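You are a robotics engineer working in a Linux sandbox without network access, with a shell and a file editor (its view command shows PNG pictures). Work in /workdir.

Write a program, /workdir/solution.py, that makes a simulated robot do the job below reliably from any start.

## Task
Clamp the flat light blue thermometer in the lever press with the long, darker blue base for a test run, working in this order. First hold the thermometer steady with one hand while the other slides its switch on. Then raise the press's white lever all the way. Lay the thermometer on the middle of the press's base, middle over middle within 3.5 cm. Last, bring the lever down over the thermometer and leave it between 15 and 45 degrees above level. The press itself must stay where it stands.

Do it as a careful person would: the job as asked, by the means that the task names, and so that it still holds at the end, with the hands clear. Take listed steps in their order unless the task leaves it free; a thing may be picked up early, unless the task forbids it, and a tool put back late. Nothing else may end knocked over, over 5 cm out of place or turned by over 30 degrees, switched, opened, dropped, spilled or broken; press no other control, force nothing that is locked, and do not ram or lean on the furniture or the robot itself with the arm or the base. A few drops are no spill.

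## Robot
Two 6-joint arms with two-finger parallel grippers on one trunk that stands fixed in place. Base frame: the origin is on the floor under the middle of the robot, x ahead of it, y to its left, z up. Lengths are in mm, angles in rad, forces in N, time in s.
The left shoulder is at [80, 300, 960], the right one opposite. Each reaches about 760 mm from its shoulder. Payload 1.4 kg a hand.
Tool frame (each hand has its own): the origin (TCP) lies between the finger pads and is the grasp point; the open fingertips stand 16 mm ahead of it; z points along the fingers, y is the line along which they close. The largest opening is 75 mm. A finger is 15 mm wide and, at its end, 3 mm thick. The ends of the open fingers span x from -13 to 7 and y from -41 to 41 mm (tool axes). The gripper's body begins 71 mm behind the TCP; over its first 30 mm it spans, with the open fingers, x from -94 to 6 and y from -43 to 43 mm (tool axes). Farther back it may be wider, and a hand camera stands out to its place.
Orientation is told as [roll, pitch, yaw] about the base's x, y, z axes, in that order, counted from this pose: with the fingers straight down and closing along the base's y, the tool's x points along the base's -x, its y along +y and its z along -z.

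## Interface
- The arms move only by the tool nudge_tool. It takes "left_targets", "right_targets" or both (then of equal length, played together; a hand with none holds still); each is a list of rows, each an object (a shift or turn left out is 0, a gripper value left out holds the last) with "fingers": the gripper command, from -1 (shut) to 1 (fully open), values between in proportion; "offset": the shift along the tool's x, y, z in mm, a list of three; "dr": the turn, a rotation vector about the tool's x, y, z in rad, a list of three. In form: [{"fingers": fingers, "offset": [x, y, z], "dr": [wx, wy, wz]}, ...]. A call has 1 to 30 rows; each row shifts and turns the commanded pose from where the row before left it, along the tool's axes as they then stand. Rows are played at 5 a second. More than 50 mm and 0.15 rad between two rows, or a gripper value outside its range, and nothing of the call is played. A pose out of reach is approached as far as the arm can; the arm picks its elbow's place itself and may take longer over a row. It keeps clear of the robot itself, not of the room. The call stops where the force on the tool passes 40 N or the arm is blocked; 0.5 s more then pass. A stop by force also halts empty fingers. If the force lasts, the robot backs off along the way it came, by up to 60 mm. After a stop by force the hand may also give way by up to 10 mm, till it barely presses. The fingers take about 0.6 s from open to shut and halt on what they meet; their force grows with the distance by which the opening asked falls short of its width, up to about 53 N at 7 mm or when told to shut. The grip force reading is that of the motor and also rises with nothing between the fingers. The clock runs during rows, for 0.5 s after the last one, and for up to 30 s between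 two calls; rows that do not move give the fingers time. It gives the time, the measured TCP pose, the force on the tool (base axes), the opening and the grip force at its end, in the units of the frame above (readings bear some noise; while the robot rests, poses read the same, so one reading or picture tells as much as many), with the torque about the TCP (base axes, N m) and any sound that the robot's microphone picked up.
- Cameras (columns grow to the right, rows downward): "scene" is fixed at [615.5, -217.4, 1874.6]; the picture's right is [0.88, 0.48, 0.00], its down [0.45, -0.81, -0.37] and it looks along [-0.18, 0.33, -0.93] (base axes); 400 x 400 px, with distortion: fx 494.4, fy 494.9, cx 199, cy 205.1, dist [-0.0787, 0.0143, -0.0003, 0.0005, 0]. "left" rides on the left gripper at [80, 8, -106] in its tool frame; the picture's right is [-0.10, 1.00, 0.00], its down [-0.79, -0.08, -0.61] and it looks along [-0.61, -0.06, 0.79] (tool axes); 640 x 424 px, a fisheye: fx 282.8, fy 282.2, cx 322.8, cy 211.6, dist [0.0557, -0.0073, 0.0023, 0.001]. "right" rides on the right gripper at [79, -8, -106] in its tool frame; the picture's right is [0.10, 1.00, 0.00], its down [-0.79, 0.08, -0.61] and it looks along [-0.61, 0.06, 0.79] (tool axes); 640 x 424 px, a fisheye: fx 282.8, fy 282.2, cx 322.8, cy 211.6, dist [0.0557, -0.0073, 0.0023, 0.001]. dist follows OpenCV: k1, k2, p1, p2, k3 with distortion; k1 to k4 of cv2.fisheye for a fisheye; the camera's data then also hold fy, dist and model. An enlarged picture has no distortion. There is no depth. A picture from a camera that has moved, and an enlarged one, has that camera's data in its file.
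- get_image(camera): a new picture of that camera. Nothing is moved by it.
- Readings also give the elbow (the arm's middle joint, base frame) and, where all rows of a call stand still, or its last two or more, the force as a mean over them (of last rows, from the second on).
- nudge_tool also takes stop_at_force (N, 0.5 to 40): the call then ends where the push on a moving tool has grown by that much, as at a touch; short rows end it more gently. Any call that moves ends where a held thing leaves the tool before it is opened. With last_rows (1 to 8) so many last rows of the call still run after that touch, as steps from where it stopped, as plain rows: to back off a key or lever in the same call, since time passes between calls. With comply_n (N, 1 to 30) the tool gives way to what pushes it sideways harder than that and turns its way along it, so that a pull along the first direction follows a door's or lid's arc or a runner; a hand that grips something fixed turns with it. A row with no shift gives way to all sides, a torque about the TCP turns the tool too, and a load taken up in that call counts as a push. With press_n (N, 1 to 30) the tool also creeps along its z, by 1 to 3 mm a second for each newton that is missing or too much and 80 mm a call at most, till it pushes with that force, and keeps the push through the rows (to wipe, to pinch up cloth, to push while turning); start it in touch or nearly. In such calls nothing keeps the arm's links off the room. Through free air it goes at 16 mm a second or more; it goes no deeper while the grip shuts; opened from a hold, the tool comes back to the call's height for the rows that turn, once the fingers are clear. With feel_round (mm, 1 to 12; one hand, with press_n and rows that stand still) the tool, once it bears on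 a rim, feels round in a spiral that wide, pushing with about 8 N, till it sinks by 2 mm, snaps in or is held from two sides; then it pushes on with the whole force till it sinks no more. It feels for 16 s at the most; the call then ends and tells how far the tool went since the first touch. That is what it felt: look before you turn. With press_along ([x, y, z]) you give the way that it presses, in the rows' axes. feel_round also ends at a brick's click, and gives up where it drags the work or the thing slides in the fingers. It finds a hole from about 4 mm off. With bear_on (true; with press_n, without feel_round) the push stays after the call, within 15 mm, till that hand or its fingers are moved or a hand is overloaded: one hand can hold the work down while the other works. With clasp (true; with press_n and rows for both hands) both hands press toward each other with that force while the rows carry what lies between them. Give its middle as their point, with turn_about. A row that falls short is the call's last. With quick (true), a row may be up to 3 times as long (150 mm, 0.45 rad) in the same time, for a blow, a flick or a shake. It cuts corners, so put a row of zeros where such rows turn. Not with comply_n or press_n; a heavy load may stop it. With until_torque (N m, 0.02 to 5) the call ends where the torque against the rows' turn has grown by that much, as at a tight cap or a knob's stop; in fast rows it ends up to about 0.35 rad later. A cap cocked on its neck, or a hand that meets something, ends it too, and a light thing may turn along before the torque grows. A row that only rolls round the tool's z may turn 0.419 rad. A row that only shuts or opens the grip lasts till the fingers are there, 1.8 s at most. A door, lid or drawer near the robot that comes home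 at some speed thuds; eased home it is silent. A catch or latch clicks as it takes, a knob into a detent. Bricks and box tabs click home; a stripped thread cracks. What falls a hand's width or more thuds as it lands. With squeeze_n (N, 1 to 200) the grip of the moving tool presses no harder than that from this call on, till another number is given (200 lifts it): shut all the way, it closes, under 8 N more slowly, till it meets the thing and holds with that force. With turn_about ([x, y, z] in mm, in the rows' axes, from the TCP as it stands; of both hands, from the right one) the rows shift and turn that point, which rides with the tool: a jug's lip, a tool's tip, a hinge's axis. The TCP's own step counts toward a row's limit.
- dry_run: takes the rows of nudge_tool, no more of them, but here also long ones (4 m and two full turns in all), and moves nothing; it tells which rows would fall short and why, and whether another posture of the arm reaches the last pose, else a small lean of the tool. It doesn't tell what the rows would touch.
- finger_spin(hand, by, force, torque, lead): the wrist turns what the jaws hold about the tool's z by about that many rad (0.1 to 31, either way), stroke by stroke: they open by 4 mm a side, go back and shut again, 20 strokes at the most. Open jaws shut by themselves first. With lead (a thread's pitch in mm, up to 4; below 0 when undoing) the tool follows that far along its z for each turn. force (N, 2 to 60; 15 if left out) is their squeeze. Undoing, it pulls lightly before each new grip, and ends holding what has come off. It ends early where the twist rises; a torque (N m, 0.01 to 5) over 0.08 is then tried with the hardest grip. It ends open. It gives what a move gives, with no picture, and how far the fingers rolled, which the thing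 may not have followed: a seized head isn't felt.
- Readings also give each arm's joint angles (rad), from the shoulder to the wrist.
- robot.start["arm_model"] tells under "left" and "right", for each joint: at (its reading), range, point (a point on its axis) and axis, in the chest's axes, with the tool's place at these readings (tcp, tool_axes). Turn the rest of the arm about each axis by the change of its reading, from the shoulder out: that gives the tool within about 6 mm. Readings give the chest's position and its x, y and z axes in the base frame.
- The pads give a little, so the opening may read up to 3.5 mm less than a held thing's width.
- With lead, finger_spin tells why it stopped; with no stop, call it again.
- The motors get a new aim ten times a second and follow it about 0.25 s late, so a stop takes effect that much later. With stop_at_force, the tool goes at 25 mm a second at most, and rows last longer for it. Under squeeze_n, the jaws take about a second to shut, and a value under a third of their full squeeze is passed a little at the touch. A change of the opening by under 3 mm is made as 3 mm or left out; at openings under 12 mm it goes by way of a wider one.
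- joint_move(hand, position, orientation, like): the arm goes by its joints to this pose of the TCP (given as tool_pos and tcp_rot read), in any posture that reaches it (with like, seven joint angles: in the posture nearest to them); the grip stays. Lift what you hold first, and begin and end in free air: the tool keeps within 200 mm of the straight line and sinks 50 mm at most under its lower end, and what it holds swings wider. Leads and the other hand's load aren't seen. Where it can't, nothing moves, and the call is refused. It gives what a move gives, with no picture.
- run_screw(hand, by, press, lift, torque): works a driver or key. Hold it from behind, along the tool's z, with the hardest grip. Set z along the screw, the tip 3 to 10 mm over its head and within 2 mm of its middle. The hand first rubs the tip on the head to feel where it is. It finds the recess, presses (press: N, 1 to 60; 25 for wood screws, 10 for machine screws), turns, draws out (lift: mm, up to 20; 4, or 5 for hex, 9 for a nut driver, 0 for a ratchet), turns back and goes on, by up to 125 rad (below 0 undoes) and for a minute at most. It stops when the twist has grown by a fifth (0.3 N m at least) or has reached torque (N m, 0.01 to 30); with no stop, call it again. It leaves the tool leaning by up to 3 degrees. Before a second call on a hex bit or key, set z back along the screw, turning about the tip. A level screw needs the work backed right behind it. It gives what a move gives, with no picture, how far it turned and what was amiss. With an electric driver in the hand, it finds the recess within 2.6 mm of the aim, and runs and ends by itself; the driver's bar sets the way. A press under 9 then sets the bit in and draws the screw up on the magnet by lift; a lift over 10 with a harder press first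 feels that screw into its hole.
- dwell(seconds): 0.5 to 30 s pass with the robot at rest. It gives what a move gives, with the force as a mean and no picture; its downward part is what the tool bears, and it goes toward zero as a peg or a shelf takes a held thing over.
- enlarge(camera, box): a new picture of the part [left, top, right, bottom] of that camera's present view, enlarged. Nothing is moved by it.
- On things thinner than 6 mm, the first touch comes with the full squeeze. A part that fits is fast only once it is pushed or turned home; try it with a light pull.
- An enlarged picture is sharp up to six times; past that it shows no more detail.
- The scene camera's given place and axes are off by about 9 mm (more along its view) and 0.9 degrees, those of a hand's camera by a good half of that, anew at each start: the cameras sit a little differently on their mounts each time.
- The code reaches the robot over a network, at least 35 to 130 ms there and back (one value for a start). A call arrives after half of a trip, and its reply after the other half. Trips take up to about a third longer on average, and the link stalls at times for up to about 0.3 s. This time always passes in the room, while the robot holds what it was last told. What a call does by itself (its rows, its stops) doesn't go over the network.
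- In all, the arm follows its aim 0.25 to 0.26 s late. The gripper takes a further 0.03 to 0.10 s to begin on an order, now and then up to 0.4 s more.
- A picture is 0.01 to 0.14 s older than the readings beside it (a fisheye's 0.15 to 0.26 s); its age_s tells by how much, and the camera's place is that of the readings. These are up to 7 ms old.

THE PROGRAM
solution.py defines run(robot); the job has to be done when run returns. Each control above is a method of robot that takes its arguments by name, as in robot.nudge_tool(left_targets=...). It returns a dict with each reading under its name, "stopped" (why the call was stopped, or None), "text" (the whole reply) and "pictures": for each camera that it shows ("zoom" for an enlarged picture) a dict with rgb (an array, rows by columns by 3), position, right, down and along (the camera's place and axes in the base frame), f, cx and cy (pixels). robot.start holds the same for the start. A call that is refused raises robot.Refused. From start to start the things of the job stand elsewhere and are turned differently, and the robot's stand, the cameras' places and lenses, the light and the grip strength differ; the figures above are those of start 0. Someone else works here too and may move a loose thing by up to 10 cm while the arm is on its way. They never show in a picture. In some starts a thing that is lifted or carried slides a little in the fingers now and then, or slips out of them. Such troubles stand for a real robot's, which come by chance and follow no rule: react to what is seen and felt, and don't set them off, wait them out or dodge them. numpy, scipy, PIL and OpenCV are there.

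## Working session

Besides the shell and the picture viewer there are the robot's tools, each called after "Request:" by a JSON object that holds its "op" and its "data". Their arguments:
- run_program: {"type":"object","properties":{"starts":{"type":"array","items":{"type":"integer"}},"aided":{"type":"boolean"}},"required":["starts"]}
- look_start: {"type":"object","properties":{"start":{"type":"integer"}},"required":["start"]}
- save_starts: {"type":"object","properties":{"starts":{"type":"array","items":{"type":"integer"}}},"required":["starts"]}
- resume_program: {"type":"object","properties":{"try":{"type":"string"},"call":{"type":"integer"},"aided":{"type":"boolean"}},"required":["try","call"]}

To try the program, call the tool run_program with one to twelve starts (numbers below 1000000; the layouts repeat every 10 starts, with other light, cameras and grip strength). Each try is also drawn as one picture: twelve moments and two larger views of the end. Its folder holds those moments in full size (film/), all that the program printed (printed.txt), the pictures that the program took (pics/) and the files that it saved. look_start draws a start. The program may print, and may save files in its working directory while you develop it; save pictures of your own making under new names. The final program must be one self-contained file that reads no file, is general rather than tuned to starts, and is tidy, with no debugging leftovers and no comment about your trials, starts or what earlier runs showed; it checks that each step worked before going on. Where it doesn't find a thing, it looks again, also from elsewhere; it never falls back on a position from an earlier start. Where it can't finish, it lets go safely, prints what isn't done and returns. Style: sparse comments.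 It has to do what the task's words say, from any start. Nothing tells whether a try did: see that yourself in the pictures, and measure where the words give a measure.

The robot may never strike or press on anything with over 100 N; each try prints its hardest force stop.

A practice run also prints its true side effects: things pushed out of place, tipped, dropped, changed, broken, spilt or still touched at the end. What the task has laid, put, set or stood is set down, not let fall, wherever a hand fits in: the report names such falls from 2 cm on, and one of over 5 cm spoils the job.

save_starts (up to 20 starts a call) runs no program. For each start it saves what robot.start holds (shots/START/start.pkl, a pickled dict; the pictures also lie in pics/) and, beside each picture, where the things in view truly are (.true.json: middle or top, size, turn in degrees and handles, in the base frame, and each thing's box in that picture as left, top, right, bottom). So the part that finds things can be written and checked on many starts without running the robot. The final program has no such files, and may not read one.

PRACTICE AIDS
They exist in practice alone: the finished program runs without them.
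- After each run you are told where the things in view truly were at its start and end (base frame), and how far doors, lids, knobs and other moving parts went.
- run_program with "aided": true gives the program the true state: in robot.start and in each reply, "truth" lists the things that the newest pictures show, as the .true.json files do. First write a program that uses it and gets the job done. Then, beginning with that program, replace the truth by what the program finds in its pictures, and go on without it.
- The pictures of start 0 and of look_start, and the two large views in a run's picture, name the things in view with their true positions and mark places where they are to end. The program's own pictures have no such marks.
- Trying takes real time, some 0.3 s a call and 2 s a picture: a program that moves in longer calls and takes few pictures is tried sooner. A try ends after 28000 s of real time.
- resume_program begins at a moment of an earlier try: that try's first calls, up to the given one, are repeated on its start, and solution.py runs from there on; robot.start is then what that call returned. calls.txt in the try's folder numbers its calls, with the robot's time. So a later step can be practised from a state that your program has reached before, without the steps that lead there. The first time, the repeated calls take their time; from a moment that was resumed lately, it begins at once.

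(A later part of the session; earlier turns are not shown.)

```bash
cd /workdir; ls; ls src dev runs; wc -l src/*; cat src/a_base.py src/b_shape.py
```

```text
__pycache__
dev
pics
runs
shots
solution.py
src
start0
dev:
an1.py
cal.py
e1.py
e2.py
e3.py
e4.py
e4b.py
e5.py
e6.py
fake.py
fitdims.py
ft.py
ft2.py
ft3.py
hook.py
lib0.py
mk.sh
mos.py
obs.pkl
off.py
off2.py
ov.py
ref.py
tv.py
vis.py
x1.py
x2.py

runs:
002_start4
003_start4
004_start7
005_start9
006_start9
007_start19
007_start29
007_start39
007_start49
007_start59
008_start9
009_start19
009_start29
009_start39
009_start49
010_start107
010_start12
012_start3
013_start3
014_start1
015_start6

src:
a_base.py
b_shape.py
c_see.py
d_move.py
e_lever.py
g_job.py
  156 src/a_base.py
  126 src/b_shape.py
  229 src/c_see.py
  184 src/d_move.py
  135 src/e_lever.py
  151 src/g_job.py
  981 total
"""Switch the thermometer on and clamp it in the lever press."""
import cv2
import numpy as np
from scipy.spatial.transform import Rotation

SIDES = ('left', 'right')
OTHER = {'left': 'right', 'right': 'left'}
EX, EY, EZ = np.eye(3)
DOWN = np.diag([-1.0, 1.0, -1.0])
rad, deg, inv = np.radians, np.degrees, np.linalg.inv


class Failed(Exception):
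    pass


# ---------------------------------------------------------------- geometry

def norm(v):
    return np.linalg.norm(v, axis=-1)


def unit(v):
    return v / np.maximum(norm(v), 1e-9)[..., None]


def dot(a, b):
    return (a * b).sum(-1)


def vec(*parts):
    return np.stack(np.broadcast_arrays(*parts), -1).astype(float)


def wrap(a):
    return (a + np.pi) % (2 * np.pi) - np.pi


def grid(*axes):
    return [g.ravel() for g in np.meshgrid(*axes, indexing='ij')]


def pose(R=np.eye(3), p=(0, 0, 0)):
    p = np.asarray(p, float)
    T = np.zeros(np.broadcast_shapes(R.shape[:-2], p.shape[:-1]) + (4, 4))
    T[..., :3, :3], T[..., :3, 3], T[..., 3, 3] = R, p, 1
    return T


def rot(w):
    w = np.array(w, float)
    return Rotation.from_rotvec(w.reshape(-1, 3)).as_matrix().reshape(w.shape + (3,))


def rotvec(T):
    return Rotation.from_matrix(T[..., :3, :3].reshape(-1, 3, 3)).as_rotvec().reshape(T.shape[:-2] + (3,))


def shift(x=0, y=0, z=0):
    return pose(p=vec(x, y, z))


def turn(x=0, y=0, z=0):
    return pose(rot(vec(x, y, z)))


def place(T):
    return T[..., :3, 3]


def heading(T):
    return np.arctan2(T[..., 1, 0], T[..., 0, 0])


def carry(T, points):
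    return points @ np.swapaxes(T[..., :3, :3], -1, -2) + T[..., None, :3, 3]


def frame(z, y):
    z = unit(z)
    y = unit(y - z * dot(y, z)[..., None])
    return pose(np.stack(np.broadcast_arrays(np.cross(y, z), y, z), -1))


def leaning(towards, lean, spin=0):
    return turn(z=towards) @ turn(y=-lean) @ pose(DOWN) @ turn(z=spin)


# ---------------------------------------------------------------- arms

STIFFNESS = np.array([80, 80, 80, 10, 10, 10.0])
SLACK = rad([0.25, 0.65, 0.45, 0.4, 0.27, 0.33])  # lag by friction
FLEX = np.array([0.2, 0.2, 0.2, 0.15, 0.15, 0.15])  # unread bend for each unit of lag


class Arm:
    """Closed-form kinematics; angles are yaw, three pitches, wrist tilt and spin."""

    def __init__(self, start, side):
        model, used = start['arm_model'][side], [0, 1, 3, 4, 5, 6]
        chest = pose(np.array(start['chest axes']).T, start['chest position'])
        pts = carry(chest, np.array(model['point'])[used])
        axes = unit(np.array(model['axis'])[used] @ chest[:3, :3].T)
        tool = chest @ pose(Rotation.from_matrix(np.array(model['tool_axes']).T).as_matrix(), model['tcp'])
        wrist = pts[4] + axes[4] * dot(pts[5] - pts[4], axes[4])
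        self.base = np.r_[pts[0, :2], pts[1, 2]]
        self.lengths = norm(np.diff([self.base, pts[1], pts[2], pts[3], wrist], axis=0))
        self.wrist = carry(inv(tool), wrist[None])[0]
        self.low, self.high = np.full(6, -9.0), np.full(6, 9.0)
        q = self.solve(tool)[0]
        sign = np.sign(dot(self.chain(q)[2], axes))
        span = np.array(model['range'])[used] - np.array(model['at'])[used, None]
        self.low, self.high = np.sort(q[:, None] + sign[:, None] * span).T

    def chain(self, q):
        """Tool pose, joint points and joint axes."""
        c, s = np.cos(q), np.sin(q)
        out, n = vec(c[..., 0], s[..., 0], 0), vec(-s[..., 0], c[..., 0], 0)
        pts = [self.base + 0 * out, self.base + self.lengths[0] * out]
        for length, a in zip(self.lengths[1:], np.moveaxis(np.cumsum(q[..., 1:4], -1), -1, 0)):
            link = np.sin(a)[..., None] * out + np.cos(a)[..., None] * EZ
            pts.append(pts[-1] + length * link)
        tilt = np.cross(n, link)
        z = c[..., 4:5] * link - s[..., 4:5] * n
        x = c[..., 5:] * tilt + s[..., 5:] * np.cross(z, tilt)
        R = np.stack([x, np.cross(z, x), z], -1)
        return (pose(R, pts[-1] - R @ self.wrist), np.stack(pts + pts[-1:], -2),
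                np.stack([EZ + 0 * n, n, n, n, tilt, z], -2))

    def tool(self, q):
        return self.chain(q)[0]

    def solve(self, T):
        """Joint angles for tool poses, and whether they are within reach."""
        r0, upper, fore, last = self.lengths
        x, z = T[..., :3, 0], T[..., :3, 2]
        w = place(T) + T[..., :3, :3] @ self.wrist - self.base
        yaw = np.arctan2(w[..., 1], w[..., 0])
        out, n = vec(np.cos(yaw), np.sin(yaw), 0), vec(-np.sin(yaw), np.cos(yaw), 0)
        link = unit(z - n * dot(z, n)[..., None])
        tilt = np.cross(n, link)
        v = w - last * link - r0 * out
        bend = (dot(v, v) - upper ** 2 - fore ** 2) / (2 * upper * fore)
        elbow = np.arccos(np.clip(bend, -1, 1))
        shoulder = np.arctan2(dot(v, out), v[..., 2]) - np.arctan2(fore * np.sin(elbow), upper + fore * np.cos(elbow))
        q = vec(yaw, shoulder, elbow, wrap(np.arctan2(dot(link, out), link[..., 2]) - shoulder - elbow),
                -np.arcsin(np.clip(dot(z, n), -1, 1)), np.arctan2(dot(x, np.cross(z, tilt)), dot(x, tilt)))
        return q, (np.abs(bend) < 1) & (self.room(q) > 0.06)

    def room(self, q):
        return np.minimum(q - self.low, self.high - q).min(-1)

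    def wind_up(self, q, force, at):
        """How far the soft joints must be led to exert a force at a point."""
        _, pts, axes = self.chain(q)
        return dot(np.cross(axes, at[..., None, :] - pts), force[..., None, :]) / 1000 / STIFFNESS


# ---------------------------------------------------------------- shapes

# Balls (x, y, z, radius) in the tool frame; a finger's y counts from its pad.
FINGER = np.array([
    (3, 2, 13, 3), (-4, 2, 13, 3), (-10, 2, 12, 3), (2, 3, 4, 4), (-8, 3, 4, 4), (-17, 3, 4, 4),
    (1, 4, -8, 5), (-12, 4, -8, 5), (-25, 4, -8, 5), (-1, 6, -21, 7), (-17, 6, -21, 7), (-33, 6, -21, 7),
    (-3, 9, -36, 10), (-22, 9, -36, 10), (-42, 9, -36, 10),
    (-6, 12, -55, 13), (-30, 12, -55, 13), (-54, 12, -55, 13), (-78, 12, -60, 13)], float)
PALM = np.array([(x, y, -82, 18) for x in (-11, -44, -77) for y in (-28, 0, 28)]
                + [(-44, 0, -112, 36), (-44, 0, -150, 38)], float)
CAMERA = np.array([(15, 0, -118, 12), (45, 0, -118, 12), (84, 0, -112, 24)], float)
LINKS = [(3, 0.6, 40), (3, 0, 42), (2, 0.8, 42), (2, 0.6, 42), (2, 0.4, 42), (2, 0.2, 42), (2, 0, 48)]
PADS = np.r_[:12, 19:31]
HAND = 2 * len(FINGER) + len(PALM)


def hand_balls(gap):
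    finger = FINGER + [0, gap / 2, 0, 0]
    return np.vstack([finger, finger * [1, -1, 1, 1], PALM, CAMERA])


def arm_balls(arm, q, gap):
    T, pts, _ = arm.chain(q)
    hand = hand_balls(gap)
    links = np.stack([pts[..., j, :] * (1 - t) + pts[..., j + 1, :] * t for j, t, _ in LINKS], -2)
    return np.concatenate([carry(T, hand[:, :3]), links], -2), np.r_[hand[:, 3], [r for _, _, r in LINKS]]


# Both things have their origin under their middle. The press's x points to its hinge,
# the thermometer's x away from its switch, which slides along -y.
HINGE = np.array([85, 0, 50.0])
BASE_TOP, LEVER_UP, SWITCH_WAY = 14, rad(80), 13


def lever_frame(angle):
    return shift(*HINGE) @ turn(y=angle)


def parts(kind, joint):
    """Rounded boxes: colour, whether it moves, middle, half sizes, edge radius."""
    if kind == 'press':
        rows = [('blue', 0, (0, 0, 7), (100, 40, 7), 6),
                ('blue', 0, (84.2, 18.2, 35), (13.8, 3.7, 25), 2),
                ('blue', 0, (84.2, -18.2, 35), (13.8, 3.7, 25), 2),
                ('white', 1, (-87.5, 0, 0), (97.5, 11.1, 6.5), 4.8),
                (None, 1, (-50, 0, -20), (12, 12, 14), 2),
                (None, 0, (35, 0, 17), (22, 22, 3), 0)]
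    else:
        rows = [('blue', 0, (0, 0, 11), (55, 22, 11), 9.4),
                ('dark', 0, (-35, 0, 22.3), (8, 13, 0), 0),
                ('dark', 0, (5.2, 0, 22.3), (10.1, 18.1, 0), 0),
                (None, 0, (-35, 6.5 - joint, 27), (7, 5.8, 5), 2)]
    return [(colour, moves, (lever_frame(joint) if moves else np.eye(4)) @ shift(*middle), np.array(half, float), r)
            for colour, moves, middle, half, r in rows]


def distance(boxes, T, points):
    """Signed distance from points to the nearest of the boxes of a thing at T."""
    best = np.inf
    for _, _, B, half, r in boxes:
        d = np.abs(carry(inv(T @ B), points)) - (half - r)
        best = np.minimum(best, norm(np.maximum(d, 0)) + np.minimum(d.max(-1), 0) - r)
    return best


def ray_entry(box, eye, points):
    local = carry(inv(box[2]), np.vstack([eye, points]))
    d = local[1:] - local[0] + 1e-9
    a, b = (-box[3] - 1 - local[0]) / d, (box[3] + 1 - local[0]) / d
    enter, leave = np.minimum(a, b).max(1), np.maximum(a, b).min(1)
    return np.where(enter < leave, enter, np.inf)


def box_edges(half, r, eye, spacing):
    """Rows of point, outward normal and tangent on the outline of a rounded box."""
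    inner, rows = half - r, []
    for a in np.flatnonzero(inner >= 2):
        b = [k for k in range(3) if k != a]
        n = max(2, int(2 * inner[a] / (spacing if r else spacing / 2)))
        along = ((np.arange(n) + 0.5) / n * 2 - 1) * (inner[a] - (0 if r else 1.5))
        for corner in np.array([(1, 1), (1, -1), (-1, 1), (-1, -1)]):
            if r:
                d = eye[b] - inner[b] * corner
                angles = np.arctan2(d[1], d[0]) + np.array([1, -1]) * np.arccos(min(1, r / norm(d)))
                normals = [m for m in vec(np.cos(angles), np.sin(angles)) if (m * corner >= 0).all()]
            else:
                normals = [np.array([corner[0], 0.0])] if corner[1] > 0 else []
            for m in normals:
                block = np.zeros((n, 3, 3))
                block[:, 0, a], block[:, 2, a] = along, 1
                block[:, 0, b], block[:, 1, b] = inner[b] * corner + r * m, m
                rows.append(block)
    return np.concatenate(rows) if rows else np.zeros((0, 3, 3))


def outline(kind, joint, eye, spacing=4.0):
    """The edges that show from eye, with their colours and whether they are on the lever."""
    boxes = parts(kind, joint)
    edges, colours, moving = [], [], []
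    for i, (colour, moves, B, half, r) in enumerate(boxes):
        if colour is None:
            continue
        e = box_edges(half, r, carry(inv(B), eye[None])[0], spacing) @ B[:3, :3].T
        e[:, 0] += place(B)
        for j, other in enumerate(boxes):
            if j != i and other[3][2] > 0 and (r or j):
                entry = ray_entry(other, eye, e[:, 0])
                e = e[np.isinf(entry) if other[0] in (colour, None) else entry > 1]
        edges.append(e)
        colours += [colour] * len(e)
        moving += [moves] * len(e)
    return np.concatenate(edges), np.array(colours), np.array(moving, bool)


def finger_outline(gap):
    line = np.array([(-44, 2.1, -27), (-34, 1.7, -13), (-25, 1.8, 0), (-12, 0, 14), (-4, 0, 16), (5.9, 0, 16),
                     (5.9, 2.9, 16), (6, 4.3, 8), (6, 5.8, 0), (6, 7.4, -10), (6, 11.5, -20), (6, 15.7, -30),
                     (6, 19.9, -40), (6, 23.1, -48)]) + [0, gap / 2, 0]
    step = np.diff(line, axis=0)
    points = np.vstack([line[:-1] + t * step for t in (0.17, 0.5, 0.83)])
    tangents = np.tile(unit(step), (3, 1))
    one = np.stack([points, np.cross(tangents, points - [80, 0, -106]), tangents], 1)
    one[:, 1] = unit(one[:, 1])
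    return np.concatenate([one, one * [1, -1, 1]])
```

```bash
cd /workdir; cat src/c_see.py
```

```text
# ---------------------------------------------------------------- seeing

class View:
    """A picture, with the arm's joint angles if it is a hand camera's."""

    def __init__(self, picture, side='scene', arm=None, q=None):
        self.side, self.q = side, q
        axes = np.column_stack([picture['right'], picture['down'], picture['along']])
        self.given = pose(Rotation.from_matrix(axes).as_matrix(), picture['position'])
        self.mount = None if arm is None else inv(arm.tool(q)) @ self.given
        self.focal = np.array([picture['f'], picture.get('fy') or picture['f']])
        self.centre = np.array([picture['cx'], picture['cy']])
        self.dist, self.fisheye = picture.get('dist'), picture.get('model') == 'fisheye'
        rgb = np.asarray(picture['rgb'], np.float32) + 10
        blue, light = np.log(rgb[..., 2] / rgb[..., 0]), np.log(rgb.mean(2))
        self.maps = {'blue': blue, 'white': light - blue, 'dark': -0.5 * light,
                     'green': np.log(rgb[..., 1] / rgb[..., 0])}
        rows, cols = np.indices(blue.shape)
        self.clear = np.pad(np.ones_like(blue)[2:-2, 2:-2], 2)
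        if self.fisheye:
            self.clear[np.hypot(cols - self.centre[0], rows - self.centre[1]) > 320] = 0

    def pixels(self, points):
        k, xy, z = self.dist, points[..., :2], points[..., 2]
        if self.fisheye:
            r = np.maximum(norm(xy), 1e-9)
            t = np.minimum(np.arctan2(r, z), 1.5)
            scale = t * np.polyval([*k[3::-1], 1], t * t) / r
        else:
            scale = 1 / np.maximum(z, 1)
            if k is not None:
                scale = scale * np.polyval([k[1], k[0], 1], np.minimum(dot(xy, xy) * scale ** 2, 1))
        return xy * scale[..., None] * self.focal + self.centre

    def at(self, image, uv):
        lookup = uv.astype(np.float32).reshape(len(uv), -1, 2)
        return cv2.remap(image, lookup, None, cv2.INTER_LINEAR).reshape(uv.shape[:-1])

    def shows(self, uv):
        return self.at(self.clear, uv) > 0.99

    def hide(self, centres, radii):
        for c, r in zip(centres, radii):
            if c[2] > r / 2:
                u, v = self.pixels(c)
                size = self.focal[0] * np.arcsin(min(1, r / norm(c)))
                cv2.circle(self.clear, (int(u), int(v)), int(1.1 * size + 2), 0, -1)

    def find_edges(self, M, edges, colours, reach):
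        """For each model edge point the strongest edge across it, within reach pixels."""
        uv, out, along = (self.pixels(carry(M, edges[:, 0] + 0.1 * d)) for d in (0, edges[:, 1], edges[:, 2]))
        n = unit((along - uv)[:, ::-1] * [1, -1])
        n *= np.sign(dot(out - uv, n))[:, None]
        steps = np.arange(-reach - 3, reach + 3.01, 0.5)
        lines = uv[:, None] + steps[:, None] * n[:, None]
        profile = sum((colours == c)[:, None] * self.at(self.maps[c], lines) for c in set(colours))
        profile = cv2.GaussianBlur(profile, (0, 1), 1.6)
        drop, steps = (profile[:, :-4] - profile[:, 4:])[:, 4:-4], steps[6:-6]
        j = (drop * np.exp(-0.5 * (steps / (1.2 * reach)) ** 2))[:, 1:-1].argmax(1) + 1
        a, b, c = (drop[np.arange(len(j)), j + d] for d in (-1, 0, 1))
        found = uv + (steps[j] + 0.5 * np.clip(0.5 * (a - c) / np.minimum(a - 2 * b + c, -1e-6), -1, 1))[:, None] * n
        shown = self.shows(uv)
        return found, n, shown & self.shows(found) & (b > 0.09) & (b >= a) & (b >= c), shown


# What is estimated: the errors of the arms and cameras, the counter's height and the two things.
JOINTS = {'left': np.r_[0:6], 'right': np.r_[12:18]}
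MOUNT = {'left': np.r_[6:12], 'right': np.r_[18:24], 'scene': np.r_[24:30]}
TOP, LEVER = 30, 34
THING = {'press': np.r_[31:35], 'thermometer': np.r_[35:41]}
ARM_DOUBT = np.r_[rad([0.6, 1.2, 1.5, 3, 2, 2]), [0.007] * 3, 4.5, 3, 5.5]
ARM_DRIFT = rad([0.1, 0.2, 0.25, 0.4, 0.3, 0.3])
MARKS = np.array([[(bx, y, 22), (ox, y, 22)] for bx, ox in ((-17, -35), (-17, 5), (25, 5), (-48, -35))
                  for y in (-9, 0, 9)] + [[(25, 0, 22), (42, 0, 22)]], float)


class World:
    """Kalman filter fed by fitting the things' outlines to pictures."""

    def __init__(self, arms, top):
        self.arms, self.switch = arms, 0
        self.x = np.zeros(41)
        self.x[TOP] = top
        self.P = np.diag(np.r_[ARM_DOUBT, ARM_DOUBT, [0.011] * 3, 7, 7, 12, 40, np.ones(10)] ** 2)

    @property
    def top(self):
        return self.x[TOP]

    def joint(self, kind):
        return self.x[LEVER] if kind == 'press' else self.switch

    def thing(self, kind, x=None):
        x = self.x if x is None else x
        v = np.moveaxis(x[..., THING[kind]], -1, 0)
        T = shift(v[0], v[1], x[..., TOP]) @ turn(z=v[2])
        return T if kind == 'press' else T @ shift(z=v[3]) @ turn(v[4], v[5])

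    def camera(self, view, x=None):
        x = self.x if x is None else x
        e = x[..., MOUNT[view.side]]
        mount = view.given if view.side == 'scene' else view.mount
        T = pose(rot(e[..., :3]) @ mount[:3, :3], place(mount) + e[..., 3:])
        return T if view.side == 'scene' else self.arms[view.side].tool(view.q + x[..., JOINTS[view.side]]) @ T

    def doubt(self, index, spread, value=None):
        """Forget what was known of these numbers."""
        self.P[index, :] = self.P[:, index] = 0
        self.P[index, index] = np.square(spread)
        if value is not None:
            self.x[index] = value

    def put(self, T, loose=False):
        """Expect the thermometer near T, lying flat unless loose."""
        tilt = rotvec(turn(z=-heading(T)) @ T)[:2]
        value = [*place(T)[:2], heading(T), *((place(T)[2] - self.top, *tilt) if loose else (0, 0, 0))]
        self.doubt(THING['thermometer'], [40, 40, 0.3, *((8, 0.12, 0.12) if loose else (0.2, 0.003, 0.003))], value)

    def relative(self, view, kind, x):
        if kind == 'fingers':
            return inv(self.camera(view, x)) @ self.arms[view.side].tool(view.q + x[..., JOINTS[view.side]])
        return inv(self.camera(view, x)) @ self.thing(kind, x)

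    def fit(self, view, kind, guess, reach_mm, gap=75):
        """Share of the outline that fits, number of fitting points, and the updated state."""
        index = MOUNT[view.side]
        if kind != 'fingers':
            index = np.r_[index, JOINTS.get(view.side, []), TOP, THING[kind]].astype(int)
        prior = self.P[np.ix_(index, index)]
        prior_inv, probe = inv(prior), np.minimum(np.sqrt(np.diag(prior)), 0.1) / 100
        x, lead = self.x.copy(), guess
        pixel = view.focal[0] / max(norm(place(self.relative(view, kind, guess))), 140)
        noise = max(0.7, 0.45 * pixel)
        for reach in np.maximum(np.array([1, 0.6, 0.4, 0.25, 0.15]) * reach_mm * pixel, 3):
            M = self.relative(view, kind, lead)
            if kind == 'fingers':
                edges = finger_outline(gap)
                colours, moving = np.full(len(edges), 'dark'), np.zeros(len(edges), bool)
            else:
                joint = lead[LEVER] if kind == 'press' else self.switch
                edges, colours, moving = outline(kind, joint, place(inv(M)))
            found, n, ok, shown = view.find_edges(M, edges, colours, reach)
            if ok.sum() < 25:
                return 0, 0, None
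            on_lever = carry(inv(lever_frame(lead[LEVER])), edges[ok, 0])

            def misfit(x):
                points = np.where(moving[ok, None], carry(lever_frame(x[..., LEVER]), on_lever), edges[ok, 0])
                return dot(view.pixels(carry(self.relative(view, kind, x), points)) - found[ok], n[ok])

            soft = max(noise, reach / 5)
            x, r = lead.copy(), misfit(lead)
            for _ in range(4):
                nearby = np.tile(x, (len(index), 1))
                nearby[np.arange(len(index)), index] += probe
                slope = (misfit(nearby) - r) / probe[:, None]
                weighted = slope / (soft ** 2 + r ** 2) / 2
                info = weighted @ slope.T + prior_inv
                x[index] -= np.linalg.solve(info, weighted @ r + prior_inv @ (x - self.x)[index])
                r = misfit(x)
            lead = x
        good = (np.abs(r) < 1.6 * noise).sum()
        gain = self.P[:, index] @ prior_inv
        state = self.x + gain @ (x - self.x)[index], self.P - gain @ (prior - inv(info)) @ gain.T
        return good / max(shown.sum(), 1), good, state

    def search(self, view, kind, radius, turns, count=3):
        """States with the thing where its colours match best around its expected place."""
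        T, camera, step = self.thing(kind), self.camera(view), 3
        n, pad = int(radius / step), 42
        xs = np.arange(-n - pad, n + pad + 1) * step
        layers, peaks = {}, []

        def window(colour, p):
            z = round(p[2] / 6) * 6
            if z not in layers:
                layers[z] = view.pixels(carry(inv(camera), place(T) + vec(xs[:, None], xs, z)))
            if (colour, z) not in layers:
                layers[colour, z] = np.where(view.shows(layers[z]), view.at(view.maps[colour], layers[z]), np.nan)
            i, j = np.rint(p[:2] / step).astype(int) + pad
            return layers[colour, z][i:i + 2 * n + 1, j:j + 2 * n + 1]

        for a in turns:
            R = turn(z=a) @ pose(T[:3, :3])
            eye = (place(camera) - place(T)) @ R[:3, :3]
            edges, colours, _ = outline(kind, self.joint(kind), eye, 10)
            edges, colours = edges[colours != 'dark'], list(colours[colours != 'dark'])
            pairs = edges[:, :1] + np.array([[-4], [4]]) * edges[:, 1:2]
            if kind == 'thermometer':
                pairs, colours = np.concatenate([pairs, MARKS]), colours + ['blue'] * len(MARKS)
            score = 0
            for (p, q), colour in zip(carry(R, pairs), colours):
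                contrast = np.clip(window(colour, p) - window(colour, q), -0.3, 0.3) - 0.1
                score = score + np.where(np.isnan(contrast), 0, contrast)
            i, j = np.unravel_index(score.argmax(), score.shape)
            peaks.append((score[i, j], (i - n) * step, (j - n) * step, a))
        guesses = []
        for _, *move in sorted(peaks, reverse=True):
            x = self.x.copy()
            x[THING[kind][:3]] += move
            if len(guesses) < count and all(norm((x - g)[THING[kind][:3]] * [1, 1, 80]) > 15 for g in guesses):
                guesses.append(x)
        return guesses

    def adopt(self, view, kind, guesses, reach=8, gap=75):
        """Take over the best fit from these guesses, if it is good enough."""
        share, good, state = max((self.fit(view, kind, g, reach, gap) for g in guesses), key=lambda f: f[0] * f[1])
        if share < 0.55 or good < 40:
            return False
        self.x, self.P = state[0], (state[1] + state[1].T) / 2
        return True

    def see(self, view, kind, radius=0, swing=0):
        """Update from a picture; the thing may be radius mm and swing rad off."""
        if view.side != 'scene':
            self.P[JOINTS[view.side], JOINTS[view.side]] += ARM_DRIFT ** 2
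        self.P[THING[kind][:3], THING[kind][:3]] += np.square([0.4, 0.4, 0.003])
        guesses = [self.x]
        if radius:
            guesses += self.search(view, kind, radius, np.linspace(-swing, swing, int(swing / rad(2)) | 1))
        return self.adopt(view, kind, guesses)

    def see_fingers(self, view, gap):
        guesses = [self.x.copy() for _ in range(7)]
        for g, move in zip(guesses[1:], np.vstack([np.eye(3), -np.eye(3)])):
            g[MOUNT[view.side][3:]] += 7 * move
        return self.adopt(view, 'fingers', guesses, 10, gap)
```

```bash
cd /workdir; cat src/d_move.py src/e_lever.py
```

```text
# ---------------------------------------------------------------- moving

def rows_between(T):
    step = inv(T[:-1]) @ T[1:]
    return place(step), rotvec(step)


def resample(way, n):
    along = np.r_[0, np.cumsum(norm(np.diff(way, axis=0)) + 1e-9)]
    return vec(*(np.interp(np.linspace(0, along[-1], n + 1), along, column) for column in way.T))


class Body:
    """The robot and what it knows of its surroundings. Angles and poses are the true ones as far as known."""

    def __init__(self, robot):
        self.robot, self.state = robot, dict(robot.start)
        self.arms = {side: Arm(robot.start, side) for side in SIDES}
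        self.world = World(self.arms, min(robot.start[side + '_tool_pos'][2] for side in SIDES))
        self.aim = {side: self.reading(side) for side in SIDES}
        self.rest = {}
        self.back = np.inf

    def reading(self, side):
        R = Rotation.from_euler('xyz', self.state[side + '_tcp_rot']).as_matrix() @ DOWN
        return self.arms[side].solve(pose(R, self.state[side + '_tool_pos']))[0]

    def offset(self, side):
        return self.world.x[JOINTS[side]]

    def q(self, side):
        lag = self.aim[side] - self.reading(side)
        return self.reading(side) + self.offset(side) - FLEX * (lag - np.clip(lag, -SLACK, SLACK))

    def tool(self, side):
        return self.arms[side].tool(self.q(side))

    def gap(self, side):
        return self.state[side + '_finger_gap']

    def balls(self, side):
        return arm_balls(self.arms[side], self.q(side), self.gap(side))

    def send(self, ways, pace=1.0, gaps=None, rest=0, **options):
        """Lead arms through lists of joint angles; False if the call fell short or was stopped."""
        ways = {side: np.vstack([self.aim[side], np.array(way) - self.offset(side)]) for side, way in ways.items()}
        for n in range(1, 400):
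            steps = {side: rows_between(self.arms[side].tool(resample(way, n))) for side, way in ways.items()}
            if all(norm(p).max() < 40 * pace and norm(w).max() < 0.14 * pace for p, w in steps.values()):
                break
        rows = {}
        for side, (p, w) in steps.items():
            rows[side] = [{'offset': a.tolist(), 'dr': b.tolist()} for a, b in zip(p, w)] + [{} for _ in range(rest)]
            if side in (gaps or {}):
                rows[side][0]['fingers'] = float(np.clip(gaps[side] / 37.5 - 1, -1, 1))
        for i in range(0, n + rest, 30):
            reply = self.robot.nudge_tool(**{side + '_targets': r[i:i + 30] for side, r in rows.items()}, **options)
            self.state.update(reply)
            if reply['stopped'] or 'short by' in reply['text']:
                self.aim.update({side: self.reading(side) for side in ways})
                return False
        self.aim.update({side: way[-1] for side, way in ways.items()})
        return True

    def led(self, side):
        return self.aim[side] + self.offset(side)

    def fingers(self, side, gap, force=200):
        self.send({side: [self.led(side)]}, gaps={side: gap}, rest=5 if force < 200 else 3, squeeze_n=force)

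    def follow(self, side, way, pace=1.0, **options):
        last = way[-1] - (way[-2] if len(way) > 1 else self.q(side))
        return self.send({side: [*way[:-1], way[-1] + 0.7 * SLACK * np.clip(last / rad(1), -1, 1)]}, pace, **options)

    def settle(self, side, T, within=1.5):
        """Work off what the joints' friction leaves short of T."""
        goal = self.arms[side].solve(T)[0]
        for _ in range(4):
            if norm(place(self.tool(side)) - place(T)) < within:
                return True
            miss, lag = goal - self.q(side), self.led(side) - self.q(side)
            lead = np.sign(miss) * np.clip(lag * np.sign(miss), 0.7 * SLACK, 2 * SLACK)
            self.send({side: [goal + lead * (np.abs(miss) > rad(0.1))]})
        return norm(place(self.tool(side)) - place(T)) < 3 * within

    def line(self, side, T, pace=0.4, **options):
        start = self.tool(side)
        t = np.linspace(0, 1, 7)[1:, None]
        R = start[:3, :3] @ rot(t * rotvec(inv(start) @ T))
        way = self.arms[side].solve(pose(R, place(start) + t * (place(T) - place(start))))[0]
        return self.follow(side, way, pace, **options)

    def scene(self, lever=None, thermometer=None):
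        """Boxes and poses of the two things, as they are or as they will be."""
        w = self.world
        return {'press': (parts('press', w.joint('press') if lever is None else lever), w.thing('press')),
                'thermometer': (parts('thermometer', w.switch), w.thing('thermometer') if thermometer is None else thermometer)}

    def room(self, side, q, gap, scene=None, touch=(), other=None):
        """Least distance of the arm to anything, less an allowance that grows away from the fingertips."""
        centres, radii = arm_balls(self.arms[side], q, gap)
        extra = np.r_[np.minimum(0.07 * norm(hand_balls(gap)[:, :3] - [0, gap / 2, 13] * np.sign(hand_balls(gap)[:, 1:2] * [0, 1, 0] + EZ)), 14), [14] * len(LINKS)]
        height = centres[..., 2] - self.world.top
        clutter = np.maximum(height - 70, np.minimum(self.back - centres[..., 0], 430 - np.abs(centres[..., 1])))
        clutter[..., PADS] = np.inf
        d = np.minimum(height, clutter)
        for kind, (boxes, T) in (self.scene() if scene is None else scene).items():
            near = distance(boxes, T, centres)
            if kind in touch:
                near[..., PADS] = np.inf
            d = np.minimum(d, near)
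        least = (d - radii - extra).min(-1)
        return least if other is None else np.minimum(least, apart((centres, radii), other))

    def route(self, side, goal, gap, extra=None):
        """A short way through free air, straight or by one or two via points."""
        arm, start, other = self.arms[side], self.q(side), self.balls(OTHER[side])
        rng = np.random.default_rng(0)

        def room(q):
            d = self.room(side, q, gap, other=other) if extra is None else extra(q, other)
            return np.where(arm.room(q) > 0.02, d, -50)

        ends = np.minimum(room(np.array([start, goal])) - 1.5, 15)

        def around(q, n):
            T = arm.tool(q) @ shift(z=-rng.uniform(0, 90, n))
            via, ok = arm.solve(pose(p=rng.normal([-20, 0, 50], [35, 35, 45], (n, 3))) @ T)
            return via[ok & (room(via) > 15)]

        ways = [np.array([start, goal])]
        first, second, middle = around(start, 40), around(goal, 40), around((start + goal) / 2, 40)
        ways += [np.array([start, via, goal]) for via in (*first, *second, *middle)]
        ways += [np.array([start, a, b, goal]) for a, b in zip(first, second)]
        ways += [np.array([start, a, self.rest.get(side, m), b, goal]) for a, m, b in zip(first, middle, second)]
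        best = (-np.inf, None)
        for way in sorted(ways, key=lambda w: norm(np.diff(w, axis=0)).sum()):
            q = resample(way, 30)
            gone = norm(place(arm.tool(q))[:, None] - place(arm.tool(q[[0, -1]])))
            spare = (room(q) - np.minimum((ends + 0.2 * gone).min(1), 15)).min()
            if spare > 0:
                return way[1:]
            best = max(best, (spare, way), key=lambda b: b[0])
        if best[0] < -12:
            raise Failed(f'no free way for the {side} hand')
        return best[1][1:]

    def travel(self, side, T, gap=75):
        goal = self.arms[side].solve(T)[0]
        if abs(gap - self.gap(side)) > 4:
            self.fingers(side, gap)
        for _ in range(2):
            if self.follow(side, self.route(side, goal, gap), 0.8):
                return
        raise Failed(f'the {side} hand was held up on its way')

    def view(self, side, near=None, size=0):
        """A new picture with the robot's own parts masked; the scene camera's is enlarged around near."""
        if side != 'scene':
            view = View(self.robot.get_image(camera=side)['pictures'][side], side, self.arms[side], self.reading(side))
        elif near is None:
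            view = View(self.robot.get_image(camera='scene')['pictures']['scene'])
        else:
            whole = View(self.robot.start['pictures']['scene'])
            local = carry(inv(self.world.camera(whole)), near[None])[0]
            half = max(34, size * whole.focal[0] / local[2])
            middle = np.clip(whole.pixels(local), half, np.array(whole.clear.shape[::-1]) - half)
            box = [int(v) for v in (*(middle - half), *(middle + half))]
            view = View(self.robot.enlarge(camera='scene', box=box)['pictures']['zoom'])
        view.bare = view.clear.copy()
        for arm in SIDES:
            centres, radii = self.balls(arm)
            count = HAND if arm == side else len(radii)
            view.hide(carry(inv(self.world.camera(view)), centres[:count]), radii[:count])
        return view


def apart(a, b):
    """Least distance between two arms' balls, less an allowance."""
    ca, cb = (np.float32(c - [500, 0, 1000]) for c in (a[0], b[0]))
    square = dot(ca, ca)[..., None] + dot(cb, cb)[..., None, :] - 2 * ca @ np.swapaxes(cb, -1, -2)
    return (np.sqrt(np.abs(square)) - np.float32(1.1 * (a[1][:, None] + b[1]) + 4)).min((-1, -2))


# ---------------------------------------------------------------- planning the lever

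GRIP_RADIUS, LEVER_GAP, PRESS_WEIGHT = 167, 46, 7
EFFORTS = np.arange(4, 31, 2.0)


def strain(arm, q, lead):
    """Above 1, leading the joints by this much is more than the arm allows."""
    T, pts, axes = arm.chain(q)
    swing = (lead[..., None] * axes).sum(-2)
    way = (lead[..., None] * np.cross(axes, place(T)[..., None, :] - pts)).sum(-2)
    within = (arm.room(q + lead) > 0.03) & ((q + lead)[..., 2] > 0.2)
    return np.where(within, np.maximum(norm(way) / 185, norm(swing) / rad(36)), 9)


def lever_load(angle, up):
    """Grip point, the force there for each newton along the arc, and the holding hand's answer to it."""
    L = lever_frame(angle)
    point, arc = place(L @ shift(-GRIP_RADIUS)), L[..., :3, 2]
    if up:
        return point, arc, -arc * EX
    steep = np.array([-85, 0, 0]) - point
    force = -steep / dot(steep, arc)[..., None]
    return point, force, -0.6 * force * EX


def stands(angle, up, effort, spot, weight):
    """Whether the press neither tips nor slides while it is held down at a spot."""
    point, force, answer = lever_load(angle, up)
    force, answer = force * effort[..., None], answer * effort[..., None] - weight[..., None] * EZ
    total = force + answer - PRESS_WEIGHT * EZ
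    moment = np.cross(point, force) + np.cross(spot, answer)
    load = -total[..., 2]
    push = np.abs(total[..., 0]) + 0.15 * np.abs(force[..., 0]) + np.abs(moment[..., 2]) / 100 + 2
    return ((np.abs(moment[..., 0]) < 30 * load) & (np.abs(moment[..., 1]) < 88 * load)
            & (push < 0.45 * load) & (np.abs(answer[..., 0]) < 0.9 * weight))


def fingertip(T):
    """The lowest point of the shut fingers, in the tool frame."""
    slope = -T[..., 2, 0]
    return vec(-3 + 8 * np.clip(slope / 0.15, -1, 1), 3 * np.clip(-T[..., 2, 1] / 0.15, -1, 1), 16)


def holds(body, side, angles, up):
    """Ways to hold the base down: poses in the press's frame, and the effort each allows at each angle."""
    arm, press = body.arms[side], body.world.thing('press')
    x, y, towards, lean, spin = grid([-82, -62, -42, -20], [-14, -7, 0, 7, 14], rad(np.arange(0, 360, 15)),
                                     rad(np.arange(10, 70, 7)), rad([-115, -90, -60, -30, 0, 30, 60, 90, 115]))
    spot, R = vec(x, y, BASE_TOP), leaning(towards, lean, spin)
    T = pose(p=spot) @ R @ pose(p=-fingertip(R))
    q, ok = arm.solve(press @ T)
    keep = np.flatnonzero(ok & (q[:, 2] > 0.3) & arm.solve(press @ T @ shift(z=-40))[1])
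    at, mid = carry(press, spot[keep]), angles[len(angles) // 2]
    down = arm.wind_up(q[keep], -EZ, at)
    weight = np.zeros(len(keep))
    across = arm.wind_up(q[keep], press[:3, :3] @ lever_load(max(mid, rad(50)), up)[2], at)
    for newtons in range(8, 37, 2):
        weight[strain(arm, q[keep], newtons * down + 0.5 * newtons * across) < 1] = newtons
    able = stands(angles[:, None], up, EFFORTS, spot[keep, None, None], weight[:, None, None])
    effort = np.where(able, EFFORTS, 0).max(-1)
    hovering = arm.solve(shift(z=2) @ press @ T[keep])[0]
    free = np.zeros(len(keep), bool)
    for k in np.argsort(angles):
        i = np.flatnonzero(~free & (effort[:, k] > 0))
        if k == angles.argmin() or angles[k] < rad(62):
            free[i] = body.room(side, hovering[i], 0, body.scene(angles[k])) > 0
        effort[:, k] *= free
    best_first = np.argsort(-effort.sum(1) / np.maximum((effort > 0).sum(1), 1) - 0.1 * weight + 0.5 * np.abs(q[keep, 4]))
    best_first = best_first[effort[best_first].max(1) > 0]
    kinds = vec(x[keep], np.round(towards[keep] / rad(30)), np.round(spin[keep] / rad(60)), lean[keep] > rad(48),
                np.minimum((effort == 0).sum(1), 1))
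    best = best_first[np.sort(np.unique(kinds[best_first], axis=0, return_index=True)[1])][:300]
    return T[keep[best]], q[keep[best]], weight[best], effort[best]


def lever_grips(body, side, angles, up):
    """Grips on the lever in its own frame, their joint angles and the effort each allows at each angle."""
    arm, press = body.arms[side], body.world.thing('press')
    roll, pitch, flip = grid(rad(np.arange(-120, 121, 15)), rad(np.arange(-60, 106, 15)), [0, np.pi])
    G = shift(-GRIP_RADIUS) @ turn(x=roll) @ turn(y=-pitch) @ pose(DOWN) @ turn(z=flip) @ shift(5, 0, -1)
    T = press @ lever_frame(angles) @ G[:, None]
    q, ok = arm.solve(T)
    back, back_ok = arm.solve(T @ shift(z=-35))
    ok &= back_ok & (q[..., 2] > 0.3)
    for k, angle in enumerate(angles):
        i, scene = np.flatnonzero(ok[:, k]), body.scene(angle)
        ok[i, k] = np.minimum(body.room(side, q[i, k], LEVER_GAP, scene), body.room(side, back[i, k], LEVER_GAP, scene)) > 1
    keep = ok.any(1)
    point, force, _ = lever_load(angles, up)
    lead = arm.wind_up(q[keep], force @ press[:3, :3].T, carry(press, point))
    effort = np.max([newtons * (strain(arm, q[keep], newtons * lead) < 1) for newtons in EFFORTS], 0)
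    return G[keep], q[keep], (effort - 1.5 * np.abs(np.sin(roll[keep]))[:, None]) * ok[keep]


def plan_stroke(body, start, end, needed):
    """The first of up to three strokes that take the lever from start to end with the most force in hand."""
    up = end > start
    angles = np.linspace(start, end, max(2, int(np.ceil(abs(end - start) / rad(10.5))) + 1))
    options = {}
    for holder in SIDES:
        lifter = OTHER[holder]
        H, qh, weight, held = holds(body, holder, angles, up)
        G, ql, lifted = lever_grips(body, lifter, angles, up)
        g, k = np.nonzero(lifted > 0)
        if not len(g):
            continue
        lifting = arm_balls(body.arms[lifter], ql[g, k], LEVER_GAP)
        jumps = np.abs(np.diff(ql, axis=1)).max(-1) > rad(45)
        for h in range(len(H)):
            space = np.full(lifted.shape, -1.0)
            space[g, k] = apart(lifting, arm_balls(body.arms[holder], qh[h], 0))
            power = np.minimum(lifted, held[h])
            value = np.minimum(power, needed) + 0.1 * power + 0.1 * np.minimum(space, 20)
            value[(space < 0) | (power <= 0)] = 0
            for i in range(len(angles)):
                for j in range(i + 1, len(angles)):
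                    least = value[:, i:j + 1].min(1) * ~jumps[:, i:j].any(1)
                    if least.max() > options.get((i, j), (0,))[0]:
                        options[i, j] = (least.max(), holder, H[h], weight[h], G[least.argmax()], angles[j])
    last = len(angles) - 1
    cuts = [(0, last)] + [(0, i, last) for i in range(1, last)]
    cuts += [(0, i, j, last) for i in range(1, last) for j in range(i + 1, last)]

    def worth(cut):
        values = [options.get(part, (-20,))[0] for part in zip(cut, cut[1:])]
        return min(values) + 0.2 * np.mean(values) - 2.5 * len(values) - 100 * (cut[:2] not in options)

    cut = max(cuts, key=worth)
    if cut[:2] not in options:
        raise Failed('the lever is out of reach for two hands')
    plan_stroke.info = [(deg(angles[j]).round(), round(options.get((i, j), (0,))[0], 1), options.get((i, j), (0, '-'))[1]) for i, j in zip(cut, cut[1:])]
    return options[cut[:2]][1:]
```

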